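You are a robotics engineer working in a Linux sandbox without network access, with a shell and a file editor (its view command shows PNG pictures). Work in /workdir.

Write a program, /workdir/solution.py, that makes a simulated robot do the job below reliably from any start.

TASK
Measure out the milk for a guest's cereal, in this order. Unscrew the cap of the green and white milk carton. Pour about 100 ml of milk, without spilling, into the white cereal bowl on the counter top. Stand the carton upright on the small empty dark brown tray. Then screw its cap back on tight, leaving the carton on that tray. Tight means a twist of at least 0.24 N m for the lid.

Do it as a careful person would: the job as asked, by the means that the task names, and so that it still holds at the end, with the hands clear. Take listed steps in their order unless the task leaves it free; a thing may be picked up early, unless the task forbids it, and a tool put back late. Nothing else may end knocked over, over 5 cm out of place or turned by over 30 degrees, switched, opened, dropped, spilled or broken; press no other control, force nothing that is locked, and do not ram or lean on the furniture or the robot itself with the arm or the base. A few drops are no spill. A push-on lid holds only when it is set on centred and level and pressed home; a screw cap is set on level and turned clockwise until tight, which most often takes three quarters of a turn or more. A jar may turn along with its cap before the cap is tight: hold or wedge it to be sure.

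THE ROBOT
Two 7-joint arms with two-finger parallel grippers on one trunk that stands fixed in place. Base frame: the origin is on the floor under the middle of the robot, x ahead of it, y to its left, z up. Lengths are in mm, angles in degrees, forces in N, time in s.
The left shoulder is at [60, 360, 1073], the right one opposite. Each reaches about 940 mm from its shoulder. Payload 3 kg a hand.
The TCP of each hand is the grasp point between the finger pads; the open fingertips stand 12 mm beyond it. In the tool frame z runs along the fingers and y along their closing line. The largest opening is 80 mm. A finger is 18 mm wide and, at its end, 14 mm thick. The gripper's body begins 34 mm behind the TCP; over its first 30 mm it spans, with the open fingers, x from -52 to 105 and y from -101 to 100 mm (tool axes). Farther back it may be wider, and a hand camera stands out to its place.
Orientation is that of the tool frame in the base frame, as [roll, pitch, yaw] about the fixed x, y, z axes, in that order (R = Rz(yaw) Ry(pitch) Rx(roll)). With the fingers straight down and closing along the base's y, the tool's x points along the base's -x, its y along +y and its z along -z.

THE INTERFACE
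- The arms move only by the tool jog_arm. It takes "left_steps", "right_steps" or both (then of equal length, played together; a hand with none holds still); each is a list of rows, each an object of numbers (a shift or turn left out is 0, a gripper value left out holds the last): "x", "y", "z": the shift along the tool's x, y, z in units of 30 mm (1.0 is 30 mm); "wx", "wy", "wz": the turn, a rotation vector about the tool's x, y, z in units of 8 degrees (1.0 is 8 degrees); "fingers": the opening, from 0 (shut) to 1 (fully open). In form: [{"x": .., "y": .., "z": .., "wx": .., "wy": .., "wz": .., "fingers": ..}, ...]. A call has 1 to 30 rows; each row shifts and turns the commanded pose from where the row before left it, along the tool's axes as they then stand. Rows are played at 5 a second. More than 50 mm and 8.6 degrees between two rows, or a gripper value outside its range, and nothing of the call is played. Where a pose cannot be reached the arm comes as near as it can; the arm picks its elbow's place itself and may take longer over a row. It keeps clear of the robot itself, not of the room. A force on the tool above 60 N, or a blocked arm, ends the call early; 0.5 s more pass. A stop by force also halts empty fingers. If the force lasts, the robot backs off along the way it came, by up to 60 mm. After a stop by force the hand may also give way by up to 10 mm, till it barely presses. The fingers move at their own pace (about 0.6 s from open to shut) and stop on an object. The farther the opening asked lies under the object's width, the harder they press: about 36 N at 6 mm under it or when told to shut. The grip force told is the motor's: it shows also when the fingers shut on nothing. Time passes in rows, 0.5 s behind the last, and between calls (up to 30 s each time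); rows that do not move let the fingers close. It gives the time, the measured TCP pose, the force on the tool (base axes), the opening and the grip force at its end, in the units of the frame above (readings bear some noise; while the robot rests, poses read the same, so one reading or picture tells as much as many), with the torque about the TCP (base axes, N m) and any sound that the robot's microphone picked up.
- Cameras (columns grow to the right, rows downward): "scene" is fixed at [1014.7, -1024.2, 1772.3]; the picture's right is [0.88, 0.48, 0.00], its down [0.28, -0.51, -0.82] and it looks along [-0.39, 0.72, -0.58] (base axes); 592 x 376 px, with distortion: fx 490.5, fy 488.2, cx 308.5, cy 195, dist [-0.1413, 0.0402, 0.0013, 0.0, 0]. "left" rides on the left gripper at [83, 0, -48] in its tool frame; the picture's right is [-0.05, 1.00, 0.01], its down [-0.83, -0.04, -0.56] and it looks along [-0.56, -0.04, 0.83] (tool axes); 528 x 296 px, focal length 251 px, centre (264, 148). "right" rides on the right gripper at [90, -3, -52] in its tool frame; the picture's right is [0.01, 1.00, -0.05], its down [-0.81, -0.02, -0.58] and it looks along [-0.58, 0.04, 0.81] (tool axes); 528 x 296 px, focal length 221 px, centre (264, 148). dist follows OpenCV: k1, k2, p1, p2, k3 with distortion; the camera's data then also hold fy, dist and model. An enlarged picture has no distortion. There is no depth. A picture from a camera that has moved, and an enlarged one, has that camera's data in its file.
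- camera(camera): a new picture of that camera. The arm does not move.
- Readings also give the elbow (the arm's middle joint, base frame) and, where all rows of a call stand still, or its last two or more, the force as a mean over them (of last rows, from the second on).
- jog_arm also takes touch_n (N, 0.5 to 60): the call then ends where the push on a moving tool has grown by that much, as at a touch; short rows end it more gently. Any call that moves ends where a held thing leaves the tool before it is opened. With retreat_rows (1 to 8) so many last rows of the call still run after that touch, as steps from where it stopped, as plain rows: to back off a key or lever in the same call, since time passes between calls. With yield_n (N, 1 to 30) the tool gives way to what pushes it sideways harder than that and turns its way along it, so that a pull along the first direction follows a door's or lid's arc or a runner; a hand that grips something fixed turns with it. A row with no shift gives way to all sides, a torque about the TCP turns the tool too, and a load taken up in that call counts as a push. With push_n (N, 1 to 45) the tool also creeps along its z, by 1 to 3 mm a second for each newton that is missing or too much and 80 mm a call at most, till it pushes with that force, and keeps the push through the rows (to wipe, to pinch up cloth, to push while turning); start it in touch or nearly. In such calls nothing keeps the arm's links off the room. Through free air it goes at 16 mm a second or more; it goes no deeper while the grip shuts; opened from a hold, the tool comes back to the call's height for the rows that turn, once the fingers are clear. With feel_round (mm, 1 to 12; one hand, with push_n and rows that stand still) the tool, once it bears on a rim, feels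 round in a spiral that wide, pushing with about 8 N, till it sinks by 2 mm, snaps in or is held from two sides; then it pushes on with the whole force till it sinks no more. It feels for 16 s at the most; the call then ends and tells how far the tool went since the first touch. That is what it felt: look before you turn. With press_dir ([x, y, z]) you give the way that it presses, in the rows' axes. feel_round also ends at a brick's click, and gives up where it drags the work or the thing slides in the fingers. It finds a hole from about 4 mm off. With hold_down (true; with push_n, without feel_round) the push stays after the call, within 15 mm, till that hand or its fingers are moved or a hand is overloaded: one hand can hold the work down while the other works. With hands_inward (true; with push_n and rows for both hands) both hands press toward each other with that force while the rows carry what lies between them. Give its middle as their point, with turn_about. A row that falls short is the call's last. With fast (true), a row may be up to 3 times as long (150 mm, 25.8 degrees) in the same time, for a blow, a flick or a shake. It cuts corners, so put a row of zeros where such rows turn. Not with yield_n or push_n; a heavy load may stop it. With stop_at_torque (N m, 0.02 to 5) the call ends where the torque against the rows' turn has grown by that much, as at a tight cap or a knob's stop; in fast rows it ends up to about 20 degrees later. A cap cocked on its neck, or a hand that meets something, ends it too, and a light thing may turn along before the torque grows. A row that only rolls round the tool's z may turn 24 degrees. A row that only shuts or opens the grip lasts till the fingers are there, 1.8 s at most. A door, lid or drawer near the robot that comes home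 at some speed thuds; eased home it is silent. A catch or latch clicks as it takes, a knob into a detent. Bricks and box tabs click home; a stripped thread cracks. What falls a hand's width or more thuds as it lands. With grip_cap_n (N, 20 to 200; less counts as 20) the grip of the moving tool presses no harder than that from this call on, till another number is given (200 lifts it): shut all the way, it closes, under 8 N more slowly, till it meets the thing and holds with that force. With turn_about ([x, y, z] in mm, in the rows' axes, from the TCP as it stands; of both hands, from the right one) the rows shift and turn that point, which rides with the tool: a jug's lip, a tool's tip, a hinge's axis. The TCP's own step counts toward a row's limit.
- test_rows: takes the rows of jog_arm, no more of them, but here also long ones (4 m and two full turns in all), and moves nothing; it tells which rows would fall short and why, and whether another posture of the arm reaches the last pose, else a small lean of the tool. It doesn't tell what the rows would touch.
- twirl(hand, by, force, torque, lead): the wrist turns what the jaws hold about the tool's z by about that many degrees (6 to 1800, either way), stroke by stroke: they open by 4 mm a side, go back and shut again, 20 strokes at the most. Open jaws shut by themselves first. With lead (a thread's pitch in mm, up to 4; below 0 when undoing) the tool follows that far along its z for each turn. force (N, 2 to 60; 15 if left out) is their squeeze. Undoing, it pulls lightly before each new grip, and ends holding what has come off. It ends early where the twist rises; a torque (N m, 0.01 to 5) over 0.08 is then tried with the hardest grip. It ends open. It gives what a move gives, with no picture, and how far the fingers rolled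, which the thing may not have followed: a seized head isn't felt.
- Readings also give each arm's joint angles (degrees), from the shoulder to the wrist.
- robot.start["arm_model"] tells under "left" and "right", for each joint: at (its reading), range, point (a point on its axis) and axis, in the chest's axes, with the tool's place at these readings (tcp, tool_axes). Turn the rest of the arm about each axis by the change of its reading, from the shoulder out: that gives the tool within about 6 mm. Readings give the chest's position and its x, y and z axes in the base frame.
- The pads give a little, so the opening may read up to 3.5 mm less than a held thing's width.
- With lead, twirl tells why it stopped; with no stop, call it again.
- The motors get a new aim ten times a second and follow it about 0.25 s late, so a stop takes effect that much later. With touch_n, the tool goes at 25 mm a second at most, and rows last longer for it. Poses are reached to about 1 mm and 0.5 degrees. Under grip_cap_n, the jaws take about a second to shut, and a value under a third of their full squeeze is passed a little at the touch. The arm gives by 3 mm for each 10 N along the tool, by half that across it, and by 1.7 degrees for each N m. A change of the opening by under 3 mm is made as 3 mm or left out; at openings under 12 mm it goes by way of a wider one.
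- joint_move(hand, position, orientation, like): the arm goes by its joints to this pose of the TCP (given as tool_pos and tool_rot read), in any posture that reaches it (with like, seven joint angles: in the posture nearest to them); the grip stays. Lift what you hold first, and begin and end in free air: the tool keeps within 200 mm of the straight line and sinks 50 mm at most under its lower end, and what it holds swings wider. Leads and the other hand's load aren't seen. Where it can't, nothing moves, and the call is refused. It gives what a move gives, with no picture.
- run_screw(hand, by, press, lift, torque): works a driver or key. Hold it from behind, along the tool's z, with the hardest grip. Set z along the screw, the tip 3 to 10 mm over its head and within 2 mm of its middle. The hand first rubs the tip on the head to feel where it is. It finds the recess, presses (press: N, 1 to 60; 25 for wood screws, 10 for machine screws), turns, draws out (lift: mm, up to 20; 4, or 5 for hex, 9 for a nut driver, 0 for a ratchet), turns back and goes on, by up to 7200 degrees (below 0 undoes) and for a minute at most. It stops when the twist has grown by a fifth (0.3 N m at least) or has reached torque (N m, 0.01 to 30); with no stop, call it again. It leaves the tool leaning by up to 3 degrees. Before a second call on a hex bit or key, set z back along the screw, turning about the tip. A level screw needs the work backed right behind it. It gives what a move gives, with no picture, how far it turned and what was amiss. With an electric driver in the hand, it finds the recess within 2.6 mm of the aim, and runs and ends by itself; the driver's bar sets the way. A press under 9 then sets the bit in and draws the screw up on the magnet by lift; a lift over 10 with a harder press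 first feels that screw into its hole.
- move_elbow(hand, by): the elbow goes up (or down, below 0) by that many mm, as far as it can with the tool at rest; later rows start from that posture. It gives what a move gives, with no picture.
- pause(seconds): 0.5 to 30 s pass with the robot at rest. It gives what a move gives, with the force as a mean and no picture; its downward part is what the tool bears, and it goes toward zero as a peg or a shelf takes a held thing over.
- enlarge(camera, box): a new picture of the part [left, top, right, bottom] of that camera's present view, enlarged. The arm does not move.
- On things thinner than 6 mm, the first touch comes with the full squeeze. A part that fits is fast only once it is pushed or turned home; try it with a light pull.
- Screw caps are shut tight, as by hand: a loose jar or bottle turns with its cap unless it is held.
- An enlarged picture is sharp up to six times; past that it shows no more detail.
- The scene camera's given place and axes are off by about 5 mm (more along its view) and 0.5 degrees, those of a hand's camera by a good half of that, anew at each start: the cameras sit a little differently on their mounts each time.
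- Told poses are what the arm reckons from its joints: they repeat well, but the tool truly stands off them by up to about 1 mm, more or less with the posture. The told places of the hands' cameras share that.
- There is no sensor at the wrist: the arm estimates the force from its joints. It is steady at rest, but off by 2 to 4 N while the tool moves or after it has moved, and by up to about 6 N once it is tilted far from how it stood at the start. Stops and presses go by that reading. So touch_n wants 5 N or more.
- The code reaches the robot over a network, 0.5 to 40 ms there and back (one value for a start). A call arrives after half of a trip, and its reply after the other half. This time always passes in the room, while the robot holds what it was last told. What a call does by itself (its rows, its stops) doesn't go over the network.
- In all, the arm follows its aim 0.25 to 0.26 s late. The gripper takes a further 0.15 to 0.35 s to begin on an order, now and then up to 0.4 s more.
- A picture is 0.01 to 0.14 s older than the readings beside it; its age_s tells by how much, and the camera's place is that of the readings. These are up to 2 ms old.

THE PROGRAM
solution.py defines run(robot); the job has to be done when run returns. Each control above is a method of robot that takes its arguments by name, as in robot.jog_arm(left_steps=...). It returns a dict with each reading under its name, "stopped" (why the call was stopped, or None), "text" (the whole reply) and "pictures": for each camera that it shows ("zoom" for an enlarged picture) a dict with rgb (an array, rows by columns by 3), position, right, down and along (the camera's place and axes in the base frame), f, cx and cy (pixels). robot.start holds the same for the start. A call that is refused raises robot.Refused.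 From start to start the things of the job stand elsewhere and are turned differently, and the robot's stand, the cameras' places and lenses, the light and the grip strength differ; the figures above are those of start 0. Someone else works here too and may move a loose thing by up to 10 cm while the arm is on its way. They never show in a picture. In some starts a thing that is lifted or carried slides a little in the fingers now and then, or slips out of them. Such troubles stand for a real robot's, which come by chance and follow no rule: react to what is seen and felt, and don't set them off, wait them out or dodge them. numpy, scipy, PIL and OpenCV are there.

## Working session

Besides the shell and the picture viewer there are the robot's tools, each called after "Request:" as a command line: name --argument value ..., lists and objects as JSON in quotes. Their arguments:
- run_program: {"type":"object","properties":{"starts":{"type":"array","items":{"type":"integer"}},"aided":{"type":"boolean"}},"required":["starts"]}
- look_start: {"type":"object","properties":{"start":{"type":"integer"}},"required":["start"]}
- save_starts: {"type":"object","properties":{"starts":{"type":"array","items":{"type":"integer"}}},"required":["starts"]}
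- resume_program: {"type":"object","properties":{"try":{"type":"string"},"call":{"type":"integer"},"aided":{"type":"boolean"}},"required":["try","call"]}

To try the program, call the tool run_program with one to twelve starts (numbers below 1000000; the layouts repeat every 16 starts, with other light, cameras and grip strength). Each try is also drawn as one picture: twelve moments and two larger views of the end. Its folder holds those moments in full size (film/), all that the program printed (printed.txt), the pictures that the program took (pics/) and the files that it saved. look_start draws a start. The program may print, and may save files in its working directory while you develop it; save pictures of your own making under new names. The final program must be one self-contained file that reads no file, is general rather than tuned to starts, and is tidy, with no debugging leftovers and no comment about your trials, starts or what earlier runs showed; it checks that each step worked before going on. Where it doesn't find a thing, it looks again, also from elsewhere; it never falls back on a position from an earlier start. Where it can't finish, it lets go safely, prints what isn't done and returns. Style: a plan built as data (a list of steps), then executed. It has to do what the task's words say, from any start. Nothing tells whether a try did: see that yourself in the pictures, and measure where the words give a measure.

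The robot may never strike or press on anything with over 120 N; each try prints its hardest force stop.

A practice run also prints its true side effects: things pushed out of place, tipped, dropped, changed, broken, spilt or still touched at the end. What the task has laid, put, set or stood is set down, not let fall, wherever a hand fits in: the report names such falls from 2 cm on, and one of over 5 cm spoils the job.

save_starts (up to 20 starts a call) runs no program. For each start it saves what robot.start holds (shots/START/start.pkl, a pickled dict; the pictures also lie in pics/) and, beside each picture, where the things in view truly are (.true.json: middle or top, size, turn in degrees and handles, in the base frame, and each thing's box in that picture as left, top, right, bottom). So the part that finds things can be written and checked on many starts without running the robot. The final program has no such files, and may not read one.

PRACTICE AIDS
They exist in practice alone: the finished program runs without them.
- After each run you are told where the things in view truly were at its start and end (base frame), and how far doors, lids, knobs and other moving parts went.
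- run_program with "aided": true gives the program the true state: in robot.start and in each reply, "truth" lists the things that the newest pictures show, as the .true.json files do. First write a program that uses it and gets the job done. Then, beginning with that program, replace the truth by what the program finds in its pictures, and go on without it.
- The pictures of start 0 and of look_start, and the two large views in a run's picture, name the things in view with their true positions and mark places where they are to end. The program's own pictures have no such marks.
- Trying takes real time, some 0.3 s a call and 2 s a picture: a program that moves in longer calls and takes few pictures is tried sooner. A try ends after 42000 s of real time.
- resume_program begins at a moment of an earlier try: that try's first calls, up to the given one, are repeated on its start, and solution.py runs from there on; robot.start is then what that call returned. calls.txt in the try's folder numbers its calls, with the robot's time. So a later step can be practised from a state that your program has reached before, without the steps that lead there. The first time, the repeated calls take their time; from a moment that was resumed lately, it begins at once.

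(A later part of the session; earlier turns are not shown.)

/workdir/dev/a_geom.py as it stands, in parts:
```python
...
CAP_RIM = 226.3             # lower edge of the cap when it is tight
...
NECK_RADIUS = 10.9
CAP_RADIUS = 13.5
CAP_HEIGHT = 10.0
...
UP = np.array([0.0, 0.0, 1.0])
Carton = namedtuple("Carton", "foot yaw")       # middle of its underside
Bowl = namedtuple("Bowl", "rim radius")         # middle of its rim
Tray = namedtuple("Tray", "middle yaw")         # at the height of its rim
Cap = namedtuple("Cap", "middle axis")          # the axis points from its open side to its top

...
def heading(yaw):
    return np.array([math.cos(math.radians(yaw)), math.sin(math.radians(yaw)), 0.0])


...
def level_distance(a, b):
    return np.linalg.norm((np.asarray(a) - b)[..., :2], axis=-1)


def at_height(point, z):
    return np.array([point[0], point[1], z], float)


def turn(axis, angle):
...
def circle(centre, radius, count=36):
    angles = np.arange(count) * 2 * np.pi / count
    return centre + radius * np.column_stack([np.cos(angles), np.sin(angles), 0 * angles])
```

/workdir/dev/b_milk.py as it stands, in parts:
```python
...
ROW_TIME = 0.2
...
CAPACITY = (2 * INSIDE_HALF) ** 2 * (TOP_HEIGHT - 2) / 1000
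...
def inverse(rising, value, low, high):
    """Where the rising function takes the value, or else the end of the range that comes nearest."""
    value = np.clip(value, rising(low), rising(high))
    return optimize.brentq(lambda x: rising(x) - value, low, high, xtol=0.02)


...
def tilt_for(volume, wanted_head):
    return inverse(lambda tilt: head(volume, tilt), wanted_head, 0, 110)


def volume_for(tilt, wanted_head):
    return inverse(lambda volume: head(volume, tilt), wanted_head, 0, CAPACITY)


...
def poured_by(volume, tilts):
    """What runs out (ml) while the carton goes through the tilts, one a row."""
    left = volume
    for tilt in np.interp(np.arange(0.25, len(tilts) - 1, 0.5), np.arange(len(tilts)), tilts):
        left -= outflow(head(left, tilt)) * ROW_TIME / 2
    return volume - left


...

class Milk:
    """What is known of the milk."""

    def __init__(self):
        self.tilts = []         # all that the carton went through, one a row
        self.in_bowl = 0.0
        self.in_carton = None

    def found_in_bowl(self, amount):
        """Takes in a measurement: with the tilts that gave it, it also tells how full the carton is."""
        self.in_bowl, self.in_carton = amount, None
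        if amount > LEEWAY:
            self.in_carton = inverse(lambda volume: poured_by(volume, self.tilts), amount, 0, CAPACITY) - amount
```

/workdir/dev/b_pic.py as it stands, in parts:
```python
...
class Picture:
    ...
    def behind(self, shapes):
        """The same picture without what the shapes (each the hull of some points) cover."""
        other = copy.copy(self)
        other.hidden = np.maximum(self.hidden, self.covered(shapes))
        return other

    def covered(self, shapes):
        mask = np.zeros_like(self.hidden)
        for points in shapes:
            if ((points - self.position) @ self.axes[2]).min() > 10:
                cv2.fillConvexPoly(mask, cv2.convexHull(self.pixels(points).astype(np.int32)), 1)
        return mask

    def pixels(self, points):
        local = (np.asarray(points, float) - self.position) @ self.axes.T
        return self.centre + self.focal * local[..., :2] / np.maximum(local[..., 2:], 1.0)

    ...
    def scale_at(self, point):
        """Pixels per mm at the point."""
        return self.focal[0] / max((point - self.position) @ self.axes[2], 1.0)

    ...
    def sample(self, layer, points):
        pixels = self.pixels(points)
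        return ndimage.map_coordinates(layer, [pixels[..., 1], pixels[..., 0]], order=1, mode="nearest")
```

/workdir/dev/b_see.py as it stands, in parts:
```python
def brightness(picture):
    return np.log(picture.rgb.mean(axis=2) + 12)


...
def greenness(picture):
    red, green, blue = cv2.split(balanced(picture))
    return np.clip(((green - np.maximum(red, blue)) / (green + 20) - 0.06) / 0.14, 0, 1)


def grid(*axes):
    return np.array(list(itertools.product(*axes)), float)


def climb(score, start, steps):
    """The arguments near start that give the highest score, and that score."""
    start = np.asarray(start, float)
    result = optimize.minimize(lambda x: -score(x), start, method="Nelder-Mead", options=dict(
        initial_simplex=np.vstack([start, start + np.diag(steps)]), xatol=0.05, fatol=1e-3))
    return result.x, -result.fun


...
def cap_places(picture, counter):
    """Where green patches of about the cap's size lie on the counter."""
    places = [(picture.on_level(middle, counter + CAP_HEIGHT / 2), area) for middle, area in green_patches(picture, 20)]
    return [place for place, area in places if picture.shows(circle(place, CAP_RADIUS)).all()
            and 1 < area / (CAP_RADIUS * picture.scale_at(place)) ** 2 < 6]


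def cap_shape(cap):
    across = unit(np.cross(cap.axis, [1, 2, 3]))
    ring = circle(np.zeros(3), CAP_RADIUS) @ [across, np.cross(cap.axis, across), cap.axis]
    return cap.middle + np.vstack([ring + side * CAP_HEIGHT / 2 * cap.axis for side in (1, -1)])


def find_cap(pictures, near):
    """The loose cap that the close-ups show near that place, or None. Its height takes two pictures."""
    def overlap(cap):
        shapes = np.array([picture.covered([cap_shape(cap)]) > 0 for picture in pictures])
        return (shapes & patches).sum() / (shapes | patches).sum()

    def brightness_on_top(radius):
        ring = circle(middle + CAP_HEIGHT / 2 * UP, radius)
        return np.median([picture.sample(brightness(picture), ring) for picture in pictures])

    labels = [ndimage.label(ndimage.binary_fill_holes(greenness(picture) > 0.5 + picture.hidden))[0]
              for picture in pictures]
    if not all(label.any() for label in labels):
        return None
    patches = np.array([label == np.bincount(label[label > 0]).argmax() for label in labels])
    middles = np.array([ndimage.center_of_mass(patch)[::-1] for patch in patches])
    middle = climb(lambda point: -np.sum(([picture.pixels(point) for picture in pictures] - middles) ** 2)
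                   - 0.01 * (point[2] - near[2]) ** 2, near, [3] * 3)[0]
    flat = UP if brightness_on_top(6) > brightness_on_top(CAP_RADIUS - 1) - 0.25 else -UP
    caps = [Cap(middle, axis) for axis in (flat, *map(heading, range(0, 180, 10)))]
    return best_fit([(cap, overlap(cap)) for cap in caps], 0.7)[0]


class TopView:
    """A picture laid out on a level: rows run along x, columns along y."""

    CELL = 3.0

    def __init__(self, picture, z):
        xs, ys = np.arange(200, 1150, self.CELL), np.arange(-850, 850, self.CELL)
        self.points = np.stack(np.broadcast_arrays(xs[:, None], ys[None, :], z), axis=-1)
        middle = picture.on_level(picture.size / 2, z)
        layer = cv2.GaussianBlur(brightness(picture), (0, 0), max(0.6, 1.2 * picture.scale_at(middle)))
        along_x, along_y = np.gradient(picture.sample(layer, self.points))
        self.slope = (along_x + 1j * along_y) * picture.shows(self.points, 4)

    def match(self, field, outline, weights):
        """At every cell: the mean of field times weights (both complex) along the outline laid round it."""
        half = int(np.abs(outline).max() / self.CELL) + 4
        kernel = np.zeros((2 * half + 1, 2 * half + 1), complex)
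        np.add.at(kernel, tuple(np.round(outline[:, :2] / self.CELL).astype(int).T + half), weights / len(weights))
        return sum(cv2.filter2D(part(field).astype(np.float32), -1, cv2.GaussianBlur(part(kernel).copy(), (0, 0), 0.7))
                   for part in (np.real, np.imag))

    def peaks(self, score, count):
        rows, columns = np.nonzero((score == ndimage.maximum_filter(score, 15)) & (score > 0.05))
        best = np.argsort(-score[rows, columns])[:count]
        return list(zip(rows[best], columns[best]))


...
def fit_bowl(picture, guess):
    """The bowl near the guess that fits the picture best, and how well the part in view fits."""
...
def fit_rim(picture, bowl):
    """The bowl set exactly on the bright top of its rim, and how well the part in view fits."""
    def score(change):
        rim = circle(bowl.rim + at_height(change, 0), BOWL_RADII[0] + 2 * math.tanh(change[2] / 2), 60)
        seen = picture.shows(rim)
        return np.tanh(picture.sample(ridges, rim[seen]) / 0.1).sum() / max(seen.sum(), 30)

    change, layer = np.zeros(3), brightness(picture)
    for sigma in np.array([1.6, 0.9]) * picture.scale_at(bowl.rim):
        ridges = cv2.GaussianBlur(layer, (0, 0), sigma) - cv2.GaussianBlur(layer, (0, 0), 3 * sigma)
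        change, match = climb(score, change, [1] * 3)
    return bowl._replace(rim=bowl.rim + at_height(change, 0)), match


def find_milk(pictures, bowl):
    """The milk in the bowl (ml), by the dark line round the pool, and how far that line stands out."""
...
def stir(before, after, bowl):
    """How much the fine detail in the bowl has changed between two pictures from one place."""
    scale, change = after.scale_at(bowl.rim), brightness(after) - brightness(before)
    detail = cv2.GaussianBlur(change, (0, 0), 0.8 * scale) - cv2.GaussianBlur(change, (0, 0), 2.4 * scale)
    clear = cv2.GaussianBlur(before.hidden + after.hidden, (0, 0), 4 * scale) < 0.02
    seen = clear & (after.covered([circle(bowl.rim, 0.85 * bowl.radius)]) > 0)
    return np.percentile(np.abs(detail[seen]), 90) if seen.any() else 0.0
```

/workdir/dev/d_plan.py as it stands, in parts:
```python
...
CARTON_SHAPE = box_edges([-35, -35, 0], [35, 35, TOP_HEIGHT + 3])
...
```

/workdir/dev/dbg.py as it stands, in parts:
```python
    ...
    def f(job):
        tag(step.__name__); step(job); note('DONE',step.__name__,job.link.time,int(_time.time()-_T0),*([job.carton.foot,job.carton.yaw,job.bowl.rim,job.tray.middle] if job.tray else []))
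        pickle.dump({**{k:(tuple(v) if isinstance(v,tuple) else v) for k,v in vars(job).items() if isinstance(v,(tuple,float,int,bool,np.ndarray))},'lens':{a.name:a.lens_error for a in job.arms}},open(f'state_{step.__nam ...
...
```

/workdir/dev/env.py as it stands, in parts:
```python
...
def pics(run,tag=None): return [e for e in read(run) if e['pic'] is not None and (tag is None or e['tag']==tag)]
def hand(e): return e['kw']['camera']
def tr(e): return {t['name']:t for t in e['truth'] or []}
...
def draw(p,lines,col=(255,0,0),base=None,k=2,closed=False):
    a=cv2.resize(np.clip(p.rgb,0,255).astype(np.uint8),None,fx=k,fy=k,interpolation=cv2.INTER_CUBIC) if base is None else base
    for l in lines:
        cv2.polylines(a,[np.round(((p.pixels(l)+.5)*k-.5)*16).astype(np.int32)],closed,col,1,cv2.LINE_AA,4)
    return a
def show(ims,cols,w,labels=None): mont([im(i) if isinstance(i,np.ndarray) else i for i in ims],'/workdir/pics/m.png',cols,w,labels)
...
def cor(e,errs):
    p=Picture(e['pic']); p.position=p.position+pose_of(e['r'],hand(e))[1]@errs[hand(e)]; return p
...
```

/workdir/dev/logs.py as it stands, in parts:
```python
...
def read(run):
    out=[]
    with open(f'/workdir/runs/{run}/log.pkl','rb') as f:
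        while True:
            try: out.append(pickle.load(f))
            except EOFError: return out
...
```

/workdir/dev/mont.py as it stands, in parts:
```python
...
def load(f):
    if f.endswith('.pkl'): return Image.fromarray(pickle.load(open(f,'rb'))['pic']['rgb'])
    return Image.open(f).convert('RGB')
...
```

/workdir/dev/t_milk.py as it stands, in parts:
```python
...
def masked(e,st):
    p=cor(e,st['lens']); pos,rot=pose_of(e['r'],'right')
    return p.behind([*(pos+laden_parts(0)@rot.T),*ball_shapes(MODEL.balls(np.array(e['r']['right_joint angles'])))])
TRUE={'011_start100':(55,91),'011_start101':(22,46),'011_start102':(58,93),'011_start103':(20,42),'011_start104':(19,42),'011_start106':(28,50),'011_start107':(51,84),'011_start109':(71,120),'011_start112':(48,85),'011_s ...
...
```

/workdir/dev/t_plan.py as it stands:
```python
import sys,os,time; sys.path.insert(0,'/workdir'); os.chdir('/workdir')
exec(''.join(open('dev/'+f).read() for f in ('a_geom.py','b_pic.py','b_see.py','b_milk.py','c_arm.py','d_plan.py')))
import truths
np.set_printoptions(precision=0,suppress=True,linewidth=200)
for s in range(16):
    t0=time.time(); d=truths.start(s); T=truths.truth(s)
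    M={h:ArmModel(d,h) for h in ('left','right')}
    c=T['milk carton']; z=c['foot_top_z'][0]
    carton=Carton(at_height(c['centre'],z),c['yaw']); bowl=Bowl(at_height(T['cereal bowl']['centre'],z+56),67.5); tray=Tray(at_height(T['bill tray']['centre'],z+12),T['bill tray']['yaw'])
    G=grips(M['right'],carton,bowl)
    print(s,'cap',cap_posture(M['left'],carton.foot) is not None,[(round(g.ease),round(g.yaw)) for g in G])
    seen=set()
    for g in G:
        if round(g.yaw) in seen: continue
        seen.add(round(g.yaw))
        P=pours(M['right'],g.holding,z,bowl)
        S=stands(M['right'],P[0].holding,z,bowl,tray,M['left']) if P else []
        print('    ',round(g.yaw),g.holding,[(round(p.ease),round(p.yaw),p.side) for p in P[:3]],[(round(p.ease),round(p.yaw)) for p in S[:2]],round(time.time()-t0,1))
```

```bash
cd /workdir && cat > dev/t_cap.py <<'E'
exec(open('/workdir/dev/env.py').read())
def state(run,step): return pickle.load(open(f'/workdir/runs/{run}/state_{step}.pkl','rb'))
ims=[];lab=[]
for s in (112,104,100,101,107):
    run=f'014_start{s}'; st=state(run,'unscrew_cap')
    for e in pics(run):
        if e['tag'] in('wide','near') and hand(e)!='scene':
            p=cor(e,st['lens']); t=tr(e).get('lid')
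            pl=cap_places(p,st['counter'])
            o=f"{s} {e['n']} {e['tag']} {e['control']} {hand(e)} true {t and (t['centre'],t['tilt'])} places {pl}"
            if e['tag']=='near':
                o+=f" cap {find_cap([p],np.array(t['centre'])+[3,3,0])}"
            print(o); ims.append(p.rgb); lab.append(f"{s} {e['n']}")
show(ims,4,400,lab)
E
python3 dev/t_cap.py; python3 dev/t_plan.py
```

```text
112 46 wide camera left true ([581.0, 83.0, 889.0], 180) places [array([584.1,  81.3, 890.2]), array([ 610.6, -138. ,  890.2])]
112 47 wide enlarge left true ([581.0, 83.0, 889.0], 180) places [array([583.5,  83.6, 890.2]), array([ 605.8, -133.6,  890.2])]
112 49 near enlarge left true ([581.0, 83.0, 889.0], 180) places [array([580.6,  80.3, 890.2])] cap Cap(middle=array([580.7,  79.2, 889. ]), axis=array([-0., -0., -1.]))
112 60 wide camera left true ([577.0, 93.0, 889.0], 0) places [array([579.4,  93. , 890.2]), array([ 607. , -135.6,  890.2])]
112 61 wide enlarge left true ([577.0, 93.0, 889.0], 0) places [array([578.7,  93. , 890.2]), array([ 606.3, -135.2,  890.2])]
112 63 near enlarge left true ([577.0, 93.0, 889.0], 0) places [array([577.5,  92.9, 890.2])] cap Cap(middle=array([577.5,  92.1, 889. ]), axis=array([0., 0., 1.]))
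112 98 wide camera left true None places [array([654.7, -10.1, 890.2]), array([ 611.7, -136.2,  890.2])]
112 99 wide enlarge left true None places [array([ 606.5, -134.6,  890.2]), array([656.9, -10.4, 890.2])]
112 100 wide camera right true None places [array([652.5,  -8.2, 890.2])]
104 47 wide camera left true ([642.0, 130.0, 885.0], 0) places [array([639. , 131.6, 885.8]), array([663.5, -11.5, 885.8])]
104 48 wide enlarge left true ([642.0, 130.0, 885.0], 0) places [array([638.9, 131.3, 885.8]), array([663. , -11.6, 885.8])]
104 50 near enlarge left true ([642.0, 130.0, 885.0], 0) places [array([641.4, 130.9, 885.8])] cap Cap(middle=array([641.4, 130.4, 885. ]), axis=array([0., 0., 1.]))
100 46 wide camera left true None places [array([785.8, -99.2, 878.6])]
100 47 wide enlarge left true None places []
100 48 wide camera right true None places [array([792.9, -99. , 878.6])]
101 47 wide camera left true None places [array([804.8, 126.6, 879.1])]
101 48 wide enlarge left true None places [array([805.9, 125.9, 879.1])]
101 49 wide camera right true None places [array([660.8, -72. , 879.1])]
107 47 wide camera left true None places [array([ 828.6, -148.2,  880. ])]
107 48 wide enlarge left true None places [array([627.2, -30.6, 880. ])]
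107 49 wide camera right true None places [array([ 833.1, -143.9,  880. ])]
0 cap True [(22, -30), (22, -30), (22, -30)]
     -30 [  83.   17.  -43.  135. -100.   71.  -29.] [(28, -35, 1), (27, -50, 1), (26, -65, 1)] [(25, 13), (22, -2)] 0.1
1 cap True [(23, -2), (23, -2), (23, -2)]
     -2 [  64.   11.  -22.  137. -129.   65.  -22.] [(28, -23, 1), (27, -38, 1), (26, -53, 1)] [(24, -9), (22, 6)] 0.1
2 cap True [(22, -31), (22, -31), (22, -31)]
     -31 [ 48.  29.   7. 109. -96.  90. -41.] [(27, -53, 1), (26, -68, 1), (26, -38, 1)] [(24, -9), (22, 6)] 0.1
3 cap True [(23, 26), (20, 26), (16, 26)]
     26 [  83.   42.  -39.   96. -140.   37.   -7.] [(28, 4, 1), (27, -11, 1)] [(22, 30), (15, 45)] 0.1
4 cap True [(22, -26), (22, -26), (22, -26)]
     -26 [ 87.  21. -41. 132. -98.  70. -29.] [(26, -69, 1), (26, -84, 1), (25, -99, 1)] [(25, 10), (22, -5)] 0.1
5 cap True [(18, -68), (18, -68), (18, -68)]
     -68 [ 44.  47.   5.  82. -76. 112. -48.] [(27, -52, 1), (26, -67, 1), (26, -82, 1)] [(24, -9), (22, 6)] 0.1
6 cap True [(19, -54), (19, -54), (19, -54)]
     -54 [ 49.  29.   9. 111. -76. 107. -37.] [(28, -17, 1), (27, -32, 1), (26, -47, 1)] [(24, 5), (22, 20)] 0.1
7 cap True [(15, -6), (14, -6), (13, -6)]
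     -6 [  30.    4.    4.  147. -137.   68.  -20.] [(26, -73, 1), (26, -88, 1), (26, -58, 1)] [(24, 9), (22, 24)] 0.1
8 cap True [(23, -16), (23, -16), (23, -16)]
     -16 [  79.   31.  -40.  117. -106.   57.  -29.] [(27, -48, 1), (27, -33, 1), (26, -63, 1)] [(24, 4), (23, 19)] 0.1
9 cap False [(24, -3), (24, -3), (21, -3)]
     -3 [  67.   33.  -42.  113. -135.   45.  -10.] [(28, -35, 1), (27, -50, 1), (26, -65, 1)] [(24, -11), (23, 4)] 0.1
10 cap True [(10, -6), (10, -6), (9, -6), (7, -96), (6, -96), (5, -96)]
     -6 [  37.   -1.    6.  152. -128.   71.  -22.] [(28, -25, 1), (27, -40, 1), (26, -55, 1)] [(24, 4), (23, 19)] 0.1
     -96 [ 75.  48. -37.  88. -36. 116. -50.] [(28, -25, 1), (27, -40, 1), (26, -55, 1)] [(24, 4), (23, 19)] 0.3
11 cap True [(19, -60), (19, -60), (18, -60)]
     -60 [ 46.  45.   6.  85. -80. 108. -48.] [(28, -40, 1), (27, -55, 1), (26, -70, 1)] [(24, -5), (22, 10)] 0.2
12 cap True [(20, -54), (20, -54), (20, -54)]
     -54 [ 47.  31.   8. 108. -79. 105. -39.] [(28, -42, 1), (27, -57, 1), (26, -72, 1)] [(22, -3), (20, 12)] 0.2
13 cap True [(20, -60), (20, -60), (20, -60)]
     -60 [ 40.  28.   9. 112. -79. 104. -38.] [(26, -79, 1), (26, -94, 1), (25, -109, 1)] [(24, -11), (22, 4)] 0.1
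14 cap True [(18, -68), (18, -68), (18, -68)]
     -68 [ 45.  39.   7.  93. -73. 113. -43.] [(27, -54, 1), (26, -69, 1), (26, -84, 1)] [(24, -10), (23, 5)] 0.1
15 cap True [(20, -46), (20, -46), (20, -46)]
     -46 [ 46.  30.   8. 111. -86.  99. -39.] [(26, -65, 1), (26, -80, 1), (26, -50, 1)] [(24, -11), (22, 4)] 0.1
```

View /workdir/pics/m.png

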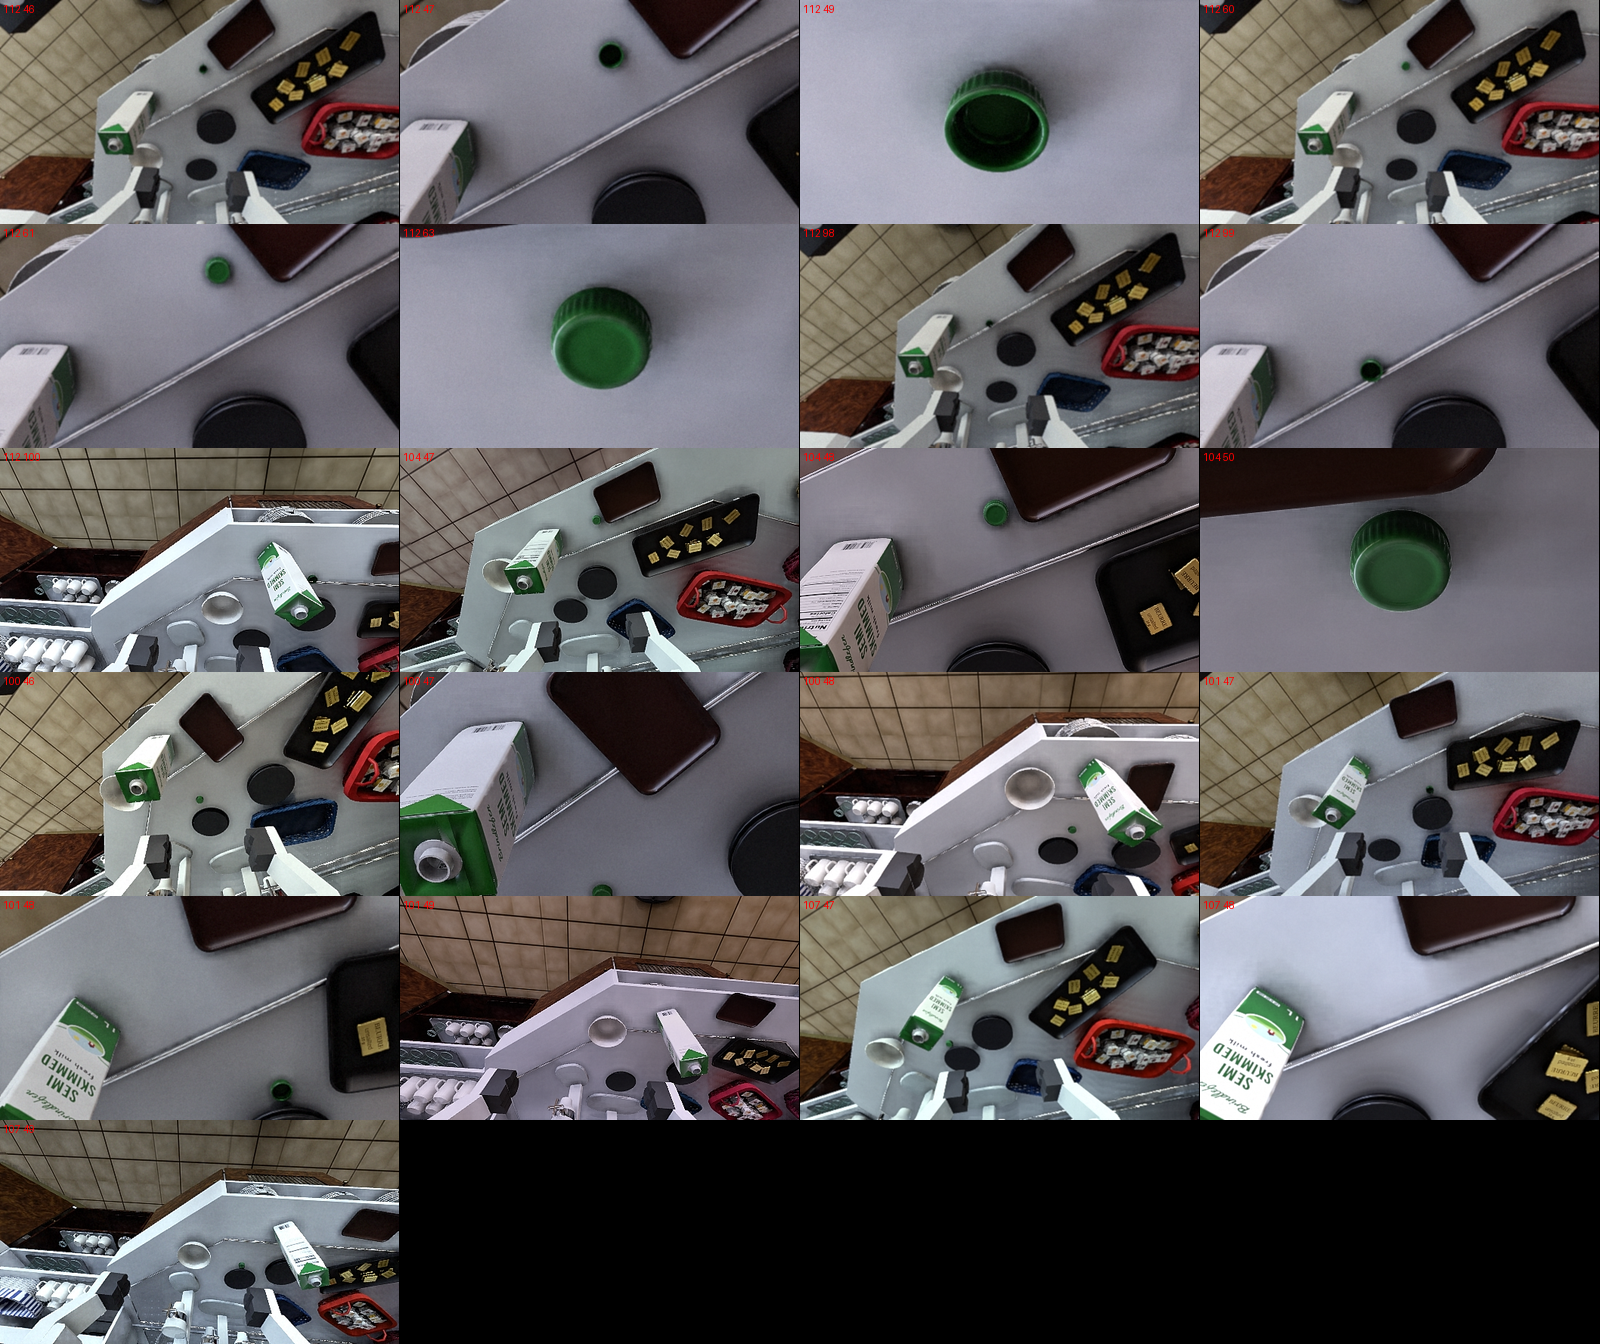

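```bash
cd /workdir && cat > dev/t_stir.py <<'E'
exec(open('/workdir/dev/t_milk.py').read().split('for run,true')[0])
np.set_printoptions(precision=2)
for run in list(TRUE)[:10]:
    st=state(run,'unscrew_cap'); P=[e for e in read(run) if e['control']=='enlarge']
    G=lambda *t:[masked(e,st) for e in P if e['tag'] in t]
    p0=G('empty')[0]; bowl,m=fit_rim(p0,Bowl(*st['bowl']))
    S=G('search'); 
    print(run[-3:],'search',np.array([stir(a,b,bowl) for a,b in zip(S,S[1:])])*100)
    R=G('rest1'); print('    rest vs first',np.array([stir(S[0],b,bowl) for b in R+G('rest2')[-1:]+G('full')])*100,'succ',np.array([stir(a,b,bowl) for a,b in zip(R,R[1:])])*100,'dry',np.array([stir(S[0],b,bowl) for b in (p0,S[-2])])*100)
    print('    milk',[ '%.0f(%.2f)'%find_milk([p],bowl) for p in S[:1]+S[-2:]+R+G('rest2')])
for run in ['010_start3','010_start4','010_start9','011_start100','011_start107','011_start112']:
    for step in ('unscrew_cap','screw_cap_on'):
        try: st=state(run,step)
        except Exception as x: continue
        if 'lens' not in st: continue
        c=Carton(*st['carton']); top=circle(c.foot+(CAP_RIM+CAP_HEIGHT)*UP,0.6*NECK_RADIUS)
        print(run,step,[round(float(np.mean(cor(e,st['lens']).sample(greenness(cor(e,st['lens'])),top))),2) for e in pics(run,step)])
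E
python3 dev/t_stir.py; cat dev/x_pour.py dev/x_dry.py
```

```text
100 search [ 1.52  1.58  1.54  1.52  2.62  3.19  1.68  2.34  1.44  2.22  2.57 13.73]
    rest vs first [7.53 7.39 7.47 6.2  5.8  5.73] succ [5.46 3.4 ] dry [2.06 2.7 ]
    milk ['1(0.23)', '0(0.33)', '3(0.19)', '56(0.38)', '53(0.18)', '55(0.26)', '90(0.36)', '90(0.39)']
101 search [1.37 1.8  1.78 1.84 1.61 1.5  2.31 2.53 2.62 2.49 1.54 5.07]
    rest vs first [6.95 6.12 6.03 5.46 5.1  5.12] succ [2.87 1.48] dry [1.92 2.43]
    milk ['150(0.09)', '9(0.09)', '9(0.18)', '25(0.04)', '28(0.09)', '24(0.04)', '149(0.06)', '151(0.11)']
102 search [0.9  0.94 1.14 0.96 1.04 1.71 1.31 1.67 0.84 0.8  2.61 9.65]
    rest vs first [8.47 8.32 8.78 6.12 5.56 5.95] succ [5.53 6.74] dry [1.17 3.18]
    milk ['111(0.00)', '118(0.08)', '6(0.07)', '55(0.09)', '52(0.44)', '56(0.30)', '93(0.51)', '94(0.52)']
103 search [1.02 1.22 1.02 0.82 1.2  1.43 0.98 0.82 7.08]
    rest vs first [7.92 8.04 7.64 8.95 7.93 7.87] succ [5.78 4.26] dry [1.15 1.84]
    milk ['1(0.17)', '1(0.27)', '1(0.32)', '19(0.23)', '15(0.61)', '17(0.41)', '19(0.01)', '39(0.33)']
104 search [1.36 1.39 1.34 1.22 1.3  1.71 1.15 1.12 7.85]
    rest vs first [10.63  9.16 10.72  7.6   6.77  6.78] succ [ 9.66 10.67] dry [1.33 2.43]
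    milk ['1(0.13)', '0(0.32)', '3(0.23)', '20(0.14)', '19(0.18)', '16(0.13)', '41(0.20)', '38(0.45)']
106 search [2.07 1.91 1.86 2.13 2.29 2.17 2.02 1.88 1.89 9.54]
    rest vs first [7.86 7.31 7.13 7.18 6.73 6.96] succ [6.56 6.23] dry [2.47 2.33]
    milk ['2(0.06)', '2(0.05)', '109(0.03)', '40(0.12)', '32(0.37)', '32(0.36)', '45(0.05)', '48(0.25)']
107 search [ 1.29  1.39  1.59  1.44  1.27  1.4   1.29  1.03  0.95  3.87 20.56]
    rest vs first [7.83 8.06 8.23 5.83 6.04 5.95] succ [4.08 5.39] dry [1.39 4.27]
    milk ['1(0.14)', '2(0.22)', '165(0.13)', '47(0.37)', '44(0.42)', '56(0.62)', '96(0.38)', '97(0.22)']
109 search [ 1.32  1.22  1.28  1.22  1.24  1.4   1.18  1.1   1.09  1.25  1.55  1.22  2.49 13.62]
    rest vs first [5.01 4.15 4.27 5.34 5.16 5.16] succ [3.51 1.9 ] dry [1.27 2.71]
    milk ['184(0.12)', '183(0.09)', '182(0.10)', '182(0.15)', '183(0.18)', '182(0.17)', '182(0.29)', '183(0.21)']
112 search [ 1.6   1.79  1.87  1.93  1.81  1.97  1.59  1.68  2.36  2.27 11.11]
    rest vs first [7.83 6.74 7.12 7.27 6.08 5.86] succ [6.44 5.49] dry [1.68 2.34]
    milk ['2(0.08)', '1(0.28)', '2(0.24)', '35(0.15)', '45(0.32)', '47(0.38)', '84(0.46)', '86(0.44)']
115 search [ 1.4   1.66  1.61  2.8   2.42  2.54  2.68  1.63  1.78 10.05]
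    rest vs first [11.75 11.3  11.1  10.43  9.35  8.89] succ [9.21 9.59] dry [2.16 2.72]
    milk ['102(0.08)', '7(0.16)', '24(0.04)', '22(0.18)', '33(0.12)', '24(0.24)', '34(0.12)', '37(0.21)']
010_start3 unscrew_cap [1.0, 1.0]
010_start3 screw_cap_on [0.0, 0.0, 1.0, 1.0]
010_start4 unscrew_cap [1.0, 1.0]
010_start4 screw_cap_on [0.0, 0.0, 1.0, 1.0]
010_start9 unscrew_cap [1.0, 1.0]
010_start9 screw_cap_on [0.0, 0.0, 1.0, 1.0]
011_start100 unscrew_cap [1.0, 1.0]
011_start100 screw_cap_on [0.0, 0.0, 1.0, 1.0]
011_start107 unscrew_cap [1.0, 1.0]
011_start107 screw_cap_on [0.0, 0.0, 1.0, 1.0]
011_start112 unscrew_cap [1.0, 1.0]
011_start112 screw_cap_on [0.0, 0.0, 1.0, 1.0]
def next_tilt(tilt,h):
    v=optimize.brentq(lambda v: head(v,tilt),1,CAPACITY) if head(CAPACITY,tilt)>0 else CAPACITY
    return tilt_for(v,h)
def experiment(self):
    holder,capper=self.holder,self.capper
    variant=int(abs(self.link.robot.start['left_tool_pos'][0])*10)%3; note('variant',variant)
    look=lambda: self.view(self.bowl.rim+8*UP,82)
    def to(t): self.carry(between(holder.pose,self.tipped([t])[0],45,8))
    def hold(n,name):
        tag(name); look()
        for i in range(n): holder.jog([{}]); look()
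    tag('empty'); look(); look()
    self.see_sag(); self.tip_gently(38); tag('search'); before=look(); tilt=38; quiet=[.015]
    while tilt<98:
        if tilt<66: self.see_sag()
        tilt=min(next_tilt(tilt,3.6),tilt+7); to(tilt); pic=look(); s=stir(before,pic,self.bowl); before=pic
        note('stir',tilt,self.tilt,100*s,int(_time.time()-_T0))
        if s>max(.05,2.2*np.median(quiet)): break
        quiet.append(s)
    self.poured=100
    tilt=next_tilt(tilt,(2,4.5,7)[variant]); to(tilt); hold((8,5,3)[variant],'flow1')
    to(tilt-15); hold(2,'rest1')
    tilt=next_tilt(tilt,(5,4,2.5)[variant]); self.carry(self.tipped([tilt-10,tilt-4,tilt]) if tilt-10-self.tilt<8 else self.tipped(np.linspace(self.tilt,tilt,6)[1:])); hold(2,'flow2')
    to(tilt-15); hold(1,'rest2')
    tag('back'); self.tip_gently(0); tag('full'); look(); look()
    home=capper.pose
    eye=self.bowl.rim+340*UP+130*heading(bearing(capper.model.shoulder-self.bowl.rim))
    capper.follow(between(capper.pose,capper.looking(eye,self.bowl.rim,12),45,8)); tag('steep'); look(); capper.picture(); capper.follow(between(capper.pose,home,45,8)); tag('after')
def experiment(self):
    self.see_sag(); self.tip_gently(35); before=self.view(self.bowl.rim,80)
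    for t in (42,48):
        self.see_sag(); self.carry(self.tipped([t])); pic=self.view(self.bowl.rim,80)
        note('stir',t,100*stir(before,pic,self.bowl)); before=pic
    self.poured=100
```

View /workdir/start0/pics/000_scene.png

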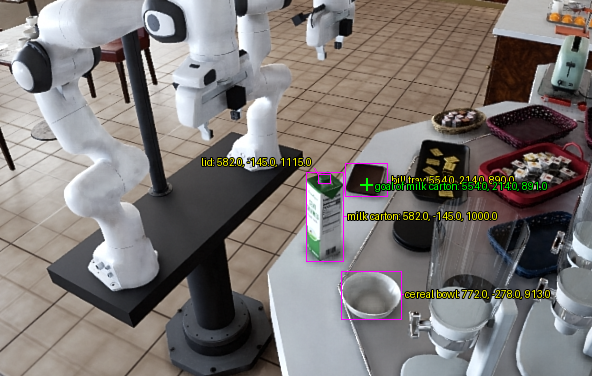

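```bash
cd /workdir && cat > dev/t_rim.py <<'E'
exec(open('/workdir/dev/t_milk.py').read().split('for run,true')[0])
ims=[];lab=[]
rng=np.random.default_rng(0)
for run in list(TRUE)[:10]:
    st=state(run,'unscrew_cap'); P=[e for e in read(run) if e['control']=='enlarge']
    G=lambda *t:[masked(e,st) for e in P if e['tag'] in t]
    p0=G('empty')[0]; b=Bowl(*st['bowl']); b0=fit_bowl(p0,b)[0]; b1,m1=fit_rim(p0,b0); b2,m2=fit_rim(p0,b)
    res=[fit_rim(p0,b1._replace(rim=b1.rim+d*heading(a))) for d in (3,6) for a in range(0,360,60)]
    print(run,b.rim-b1.rim,b0.rim-b1.rim,b2.rim-b1.rim,'%.2f %.2f'%(m1,m2),[ '%.0f(%.2f)'%(level_distance(r.rim,b1.rim),m) for r,m in res if level_distance(r.rim,b1.rim)>1])
    if run[-3:] in('109','101'):
      for p in (p0,G('rest1')[-1],G('rest2')[-1]):
        a=draw(p,[circle(b1.rim,66)],(0,255,0),closed=True); a=draw(p,[circle(b2.rim,66)],(255,0,0),a,closed=True); ims.append(a); lab.append(run)
show(ims,3,600,lab)
E
python3 dev/t_rim.py
```

```text
011_start100 [ 3.9 -2.3  0. ] [ 1.  -0.9  0. ] [-0.  0.  0.] 0.67 0.67 ['3(0.51)']
011_start101 [10.1 -1.9  0. ] [ 1.6 -0.5  0. ] [ 13.5 -27.4   0. ] 0.56 0.11 []
011_start102 [4.3 0.1 0. ] [ 2.2 -0.1  0. ] [0. 0. 0.] 0.85 0.85 []
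011_start103 [4.4 1.1 0. ] [ 1.5 -0.6  0. ] [ 0. -0.  0.] 0.59 0.59 []
011_start104 [-2.1  0.9  0. ] [ 2.  -0.1  0. ] [-0.  -0.1  0. ] 0.69 0.69 ['3(0.39)']
011_start106 [4.7 0.9 0. ] [ 2.5 -0.4  0. ] [-0.  0.  0.] 0.81 0.81 []
011_start107 [-0.7  2.   0. ] [2.1 0.3 0. ] [-0. -0.  0.] 0.71 0.71 []
011_start109 [ 4.7 -7.3  0. ] [6.6 2.7 0. ] [ 15.2 -27.2   0. ] 0.59 0.13 ['1(0.55)', '2(0.54)']
011_start112 [2.3 1.4 0. ] [ 2.4 -0.1  0. ] [ 0. -0.  0.] 0.72 0.72 []
011_start115 [-0.9 -1.8  0. ] [1.9 1.1 0. ] [ 0. -0.  0.] 0.83 0.83 ['7(0.27)', '11(0.06)', '7(0.27)', '5(0.32)']
```

View /workdir/pics/m.png

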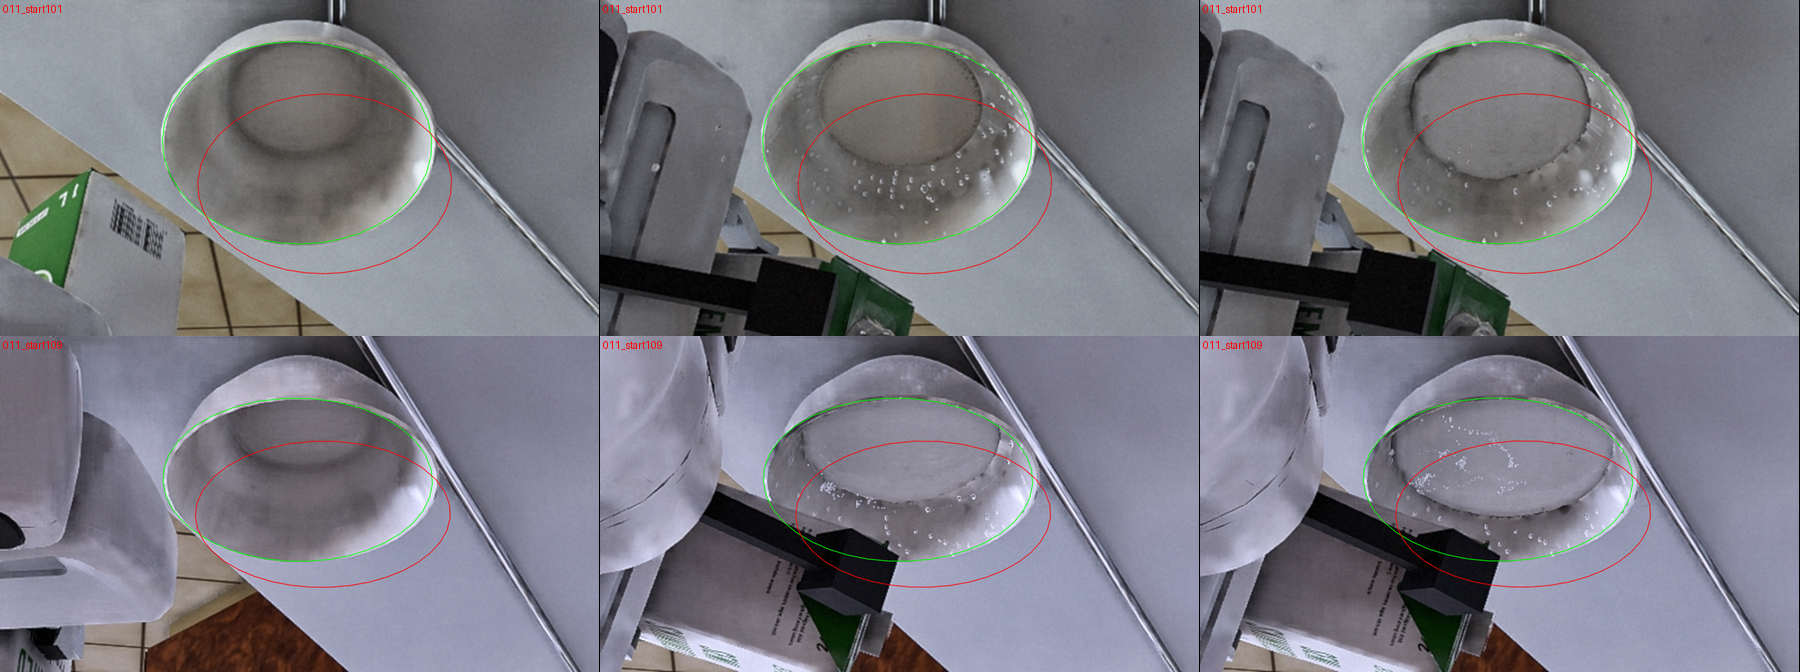

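```bash
cd /workdir && cp dev/e_job.py dev/e_job_old.py && python3 - <<'E'
import re
p='dev/b_see.py'; s=open(p).read()
a=s.index('def cap_shape'); b=s.index('class TopView')
s=s[:a]+'''def find_cap(pictures, near):
    """The loose cap that the close-ups show near that place, or None. Its height takes two pictures."""
    def brightness_on_top(radius):
        ring = circle(middle + CAP_HEIGHT / 2 * UP, radius)
        return np.median([picture.sample(brightness(picture), ring) for picture in pictures])

    patches = np.zeros((len(pictures), *pictures[0].hidden.shape), np.uint8)
    for picture, patch in zip(pictures, patches):
        labels, count = ndimage.label(greenness(picture) > 0.5 + picture.hidden)
        if count == 0:
            return None
        largest = labels == np.bincount(labels[labels > 0]).argmax()
        cv2.fillConvexPoly(patch, cv2.convexHull(cv2.findNonZero(largest.astype(np.uint8))), 1)
    middles = np.array([ndimage.center_of_mass(patch)[::-1] for patch in patches])
    middle = climb(lambda point: -np.sum(([picture.pixels(point) for picture in pictures] - middles) ** 2)
                   - 0.01 * (point[2] - near[2]) ** 2, near, [3] * 3)[0]
    shape = np.vstack([circle(middle + side * CAP_HEIGHT / 2 * UP, CAP_RADIUS) for side in (1, -1)])
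    outlines = np.array([picture.covered([shape]) for picture in pictures])
    if np.minimum(outlines, patches).sum() < 0.7 * np.maximum(outlines, patches).sum():
        return None
    return Cap(middle, brightness_on_top(6) > brightness_on_top(CAP_RADIUS - 1) - 0.25)


'''+s[b:]
s=s.replace('''    change, layer = np.zeros(3), brightness(picture)
    for sigma in np.array([1.6, 0.9]) * picture.scale_at(bowl.rim):
        ridges = cv2.GaussianBlur(layer, (0, 0), sigma) - cv2.GaussianBlur(layer, (0, 0), 3 * sigma)
        change, match = climb(score, change, [1] * 3)
    return bowl._replace(rim=bowl.rim + at_height(change, 0)), match
''','''    changes, layer = grid(range(-8, 9, 2), range(-8, 9, 2), [0]), brightness(picture)
    for sigma in np.array([1.6, 0.9]) * picture.scale_at(bowl.rim):
        ridges = cv2.GaussianBlur(layer, (0, 0), sigma) - cv2.GaussianBlur(layer, (0, 0), 3 * sigma)
        change, match = climb(score, max(changes, key=score), [1] * 3)
        changes = [change]
    return bowl._replace(rim=bowl.rim + at_height(change, 0)), match
''')
open(p,'w').write(s)
p='dev/a_geom.py'; s=open(p).read()
s=s.replace('Cap = namedtuple("Cap", "middle axis")          # the axis points from its open side to its top','Cap = namedtuple("Cap", "middle upright")')
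open(p,'w').write(s)
p='dev/b_milk.py'; s=open(p).read()
s=s[:s.index('class Milk')]+'''class Milk:
    """What is known of the milk. The carton counts as brim-full till it shows otherwise."""

    def __init__(self):
        self.tilts = [0.0]      # all that the carton went through, one a row since time 0
        self.in_bowl = 0.0
        self.in_carton = CAPACITY

    def note_tilts(self, time, tilts):
        self.tilts += self.tilts[-1:] * (round(time / ROW_TIME) - len(self.tilts)) + list(tilts)

    def found_in_bowl(self, amount):
        """Takes in a measurement: with the tilts that gave it, it also tells how full the carton is."""
        tilts = np.trim_zeros(self.tilts, "f")
        self.in_bowl = amount
        self.in_carton = inverse(lambda volume: poured_by(volume, tilts), max(amount, 1), 0, CAPACITY) - amount
'''
open(p,'w').write(s)
E
cat > dev/t_cap.py <<'E'
exec(open('/workdir/dev/env.py').read())
def state(run,step): return pickle.load(open(f'/workdir/runs/{run}/state_{step}.pkl','rb'))
for s in (112,104,100,101,107):
    run=f'014_start{s}'; st=state(run,'unscrew_cap'); c=Carton(*st['carton'])
    for e in pics(run):
        if e['tag'] in('wide','near') and hand(e)!='scene' and e['control']=='enlarge':
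            p=cor(e,st['lens']).behind([c.foot+CARTON_SHAPE@turn(UP,c.yaw).T]); t=tr(e).get('lid')
            pl=cap_places(p,st['counter'])
            print(s,e['n'],t and (t['centre'],t['tilt']),[find_cap([p],x) for x in pl])
print([round(tilt_for(v,-5)) for v in (CAPACITY,880,850,800,733,534)],[round(tilt_for(v,0)) for v in (CAPACITY,880,850,800,733,534)])
t=tilt_for(CAPACITY,-5); L=[]
while t<98: t=min(t+7,tilt_for(volume_for(t,0),3.6)); L.append(round(t,1))
print(L)
E
python3 dev/t_cap.py; python3 dev/t_rim.py; python3 dev/t_milk.py
```

```text
112 47 ([581.0, 83.0, 889.0], 180) [Cap(middle=array([583.2,  82.9, 890.1]), upright=np.False_)]
112 49 ([581.0, 83.0, 889.0], 180) [Cap(middle=array([580.8,  80.5, 890.6]), upright=np.False_)]
112 61 ([577.0, 93.0, 889.0], 0) [Cap(middle=array([578.6,  93. , 890.2]), upright=np.False_)]
112 63 ([577.0, 93.0, 889.0], 0) [Cap(middle=array([577.6,  93.2, 890.5]), upright=np.True_)]
112 99 None [Cap(middle=array([656.8, -10.6, 890.2]), upright=np.False_)]
104 48 ([642.0, 130.0, 885.0], 0) [Cap(middle=array([638.8, 131.3, 885.8]), upright=np.True_)]
104 50 ([642.0, 130.0, 885.0], 0) [Cap(middle=array([641.4, 131.1, 885.9]), upright=np.True_)]
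100 47 None []
101 48 None [Cap(middle=array([806.2, 125.7, 879. ]), upright=np.False_)]
107 48 None []
[23, 35, 50, 63, 71, 81] [31, 44, 57, 68, 75, 83]
[29.8, 36.8, 42.4, 47.7, 53.2, 58.0, 62.3, 66.3, 69.8, 72.8, 75.4, 77.7, 79.7, 81.4, 83.1, 84.8, 86.5, 88.1, 90.0, 91.9, 93.5, 95.2, 97.1, 99.3]
011_start100 [ 3.9 -2.3  0. ] [ 1.  -0.9  0. ] [-0. -0.  0.] 0.67 0.67 []
011_start101 [10.1 -1.9  0. ] [ 1.6 -0.5  0. ] [ 0. -0.  0.] 0.56 0.56 []
011_start102 [4.3 0.1 0. ] [ 2.2 -0.1  0. ] [0. 0. 0.] 0.85 0.85 []
011_start103 [4.4 1.1 0. ] [ 1.5 -0.6  0. ] [-0. -0.  0.] 0.59 0.59 []
011_start104 [-2.1  0.9  0. ] [ 2.  -0.1  0. ] [-0. -0.  0.] 0.69 0.69 []
011_start106 [4.8 0.9 0. ] [ 2.5 -0.4  0. ] [0. 0. 0.] 0.81 0.81 []
011_start107 [-0.6  1.9  0. ] [2.2 0.3 0. ] [0.1 0.  0. ] 0.71 0.71 []
011_start109 [ 4.7 -7.3  0. ] [6.6 2.8 0. ] [ 0. -0.  0.] 0.59 0.58 []
011_start112 [2.3 1.4 0. ] [ 2.4 -0.1  0. ] [0. 0. 0.] 0.72 0.72 []
011_start115 [-0.9 -1.8  0. ] [1.9 1.1 0. ] [0. 0. 0.] 0.83 0.83 []
1t100 (55, 91) rim 0.67 min 0.44 shift 4.2 off 0.11 | ey 1(0.30) r1 54(0.23) r2 89(0.38) fl 91(0.62)
1t101 (22, 46) rim 0.56 min 0.54 shift 2.4 off 0.56 | ey 1(0.19) r1 21(0.41) r2 45(0.31) fl 47(0.46)
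1t102 (58, 93) rim 0.85 min 0.72 shift 0.7 off 0.85 | ey 110(0.04) r1 54(0.32) r2 93(0.52) fl 95(0.41)
1t103 (20, 42) rim 0.59 min 0.44 shift 2.6 off 0.17 | ey 1(0.20) r1 16(0.50) r2 101(0.00) fl 49(0.32)
1t104 (19, 42) rim 0.69 min 0.55 shift 2.6 off 0.11 | ey 0(0.18) r1 17(0.14) r2 40(0.32) fl 41(0.46)
1t106 (28, 50) rim 0.81 min 0.79 shift 0.8 off 0.81 | ey 3(0.04) r1 32(0.37) r2 47(0.14) fl 46(0.24)
1t107 (51, 84) rim 0.71 min 0.50 shift 1.8 off 0.71 | ey 2(0.20) r1 49(0.40) r2 95(0.37) fl 95(0.76)
1t109 (71, 120) rim 0.59 min 0.40 shift 2.2 off 0.22 | ey 1(0.26) r1 72(0.29) r2 123(0.64) fl 128(0.70)
1t112 (48, 85) rim 0.72 min 0.57 shift 1.7 off 0.72 | ey 1(0.15) r1 46(0.35) r2 85(0.46) fl 87(0.45)
1t115 (16, 41) rim 0.83 min 0.83 shift 1.5 off 0.18 | ey 101(0.06) r1 28(0.08) r2 35(0.15) fl 37(0.33)
3t100 (137, 137) rim 0.68 min 0.45 shift 5.9 off 0.13 | ey 1(0.28) r1 131(0.39) fl 133(0.71) le 132(0.64)
3t102 (130, 130) rim 0.85 min 0.78 shift 0.4 off 0.85 | ey 108(0.00) r1 127(0.80) fl 128(0.63) le 128(0.74)
3t104 (117, 117) rim 0.71 min 0.52 shift 2.7 off 0.12 | ey 2(0.13) r1 114(0.72) fl 115(0.83) le 116(0.86)
3t107 (138, 138) rim 0.68 min 0.49 shift 3.0 off 0.69 | ey 1(0.18) r1 136(0.61) fl 131(0.68) le 134(0.82)
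3t109 (150, 150) rim 0.62 min 0.41 shift 2.8 off 0.21 | ey 1(0.23) r1 141(0.77) fl 137(0.72) le 136(0.61)
3t112 (121, 121) rim 0.72 min 0.59 shift 1.4 off 0.72 | ey 2(0.13) r1 119(0.45) fl 119(0.65) le 118(0.53)
```

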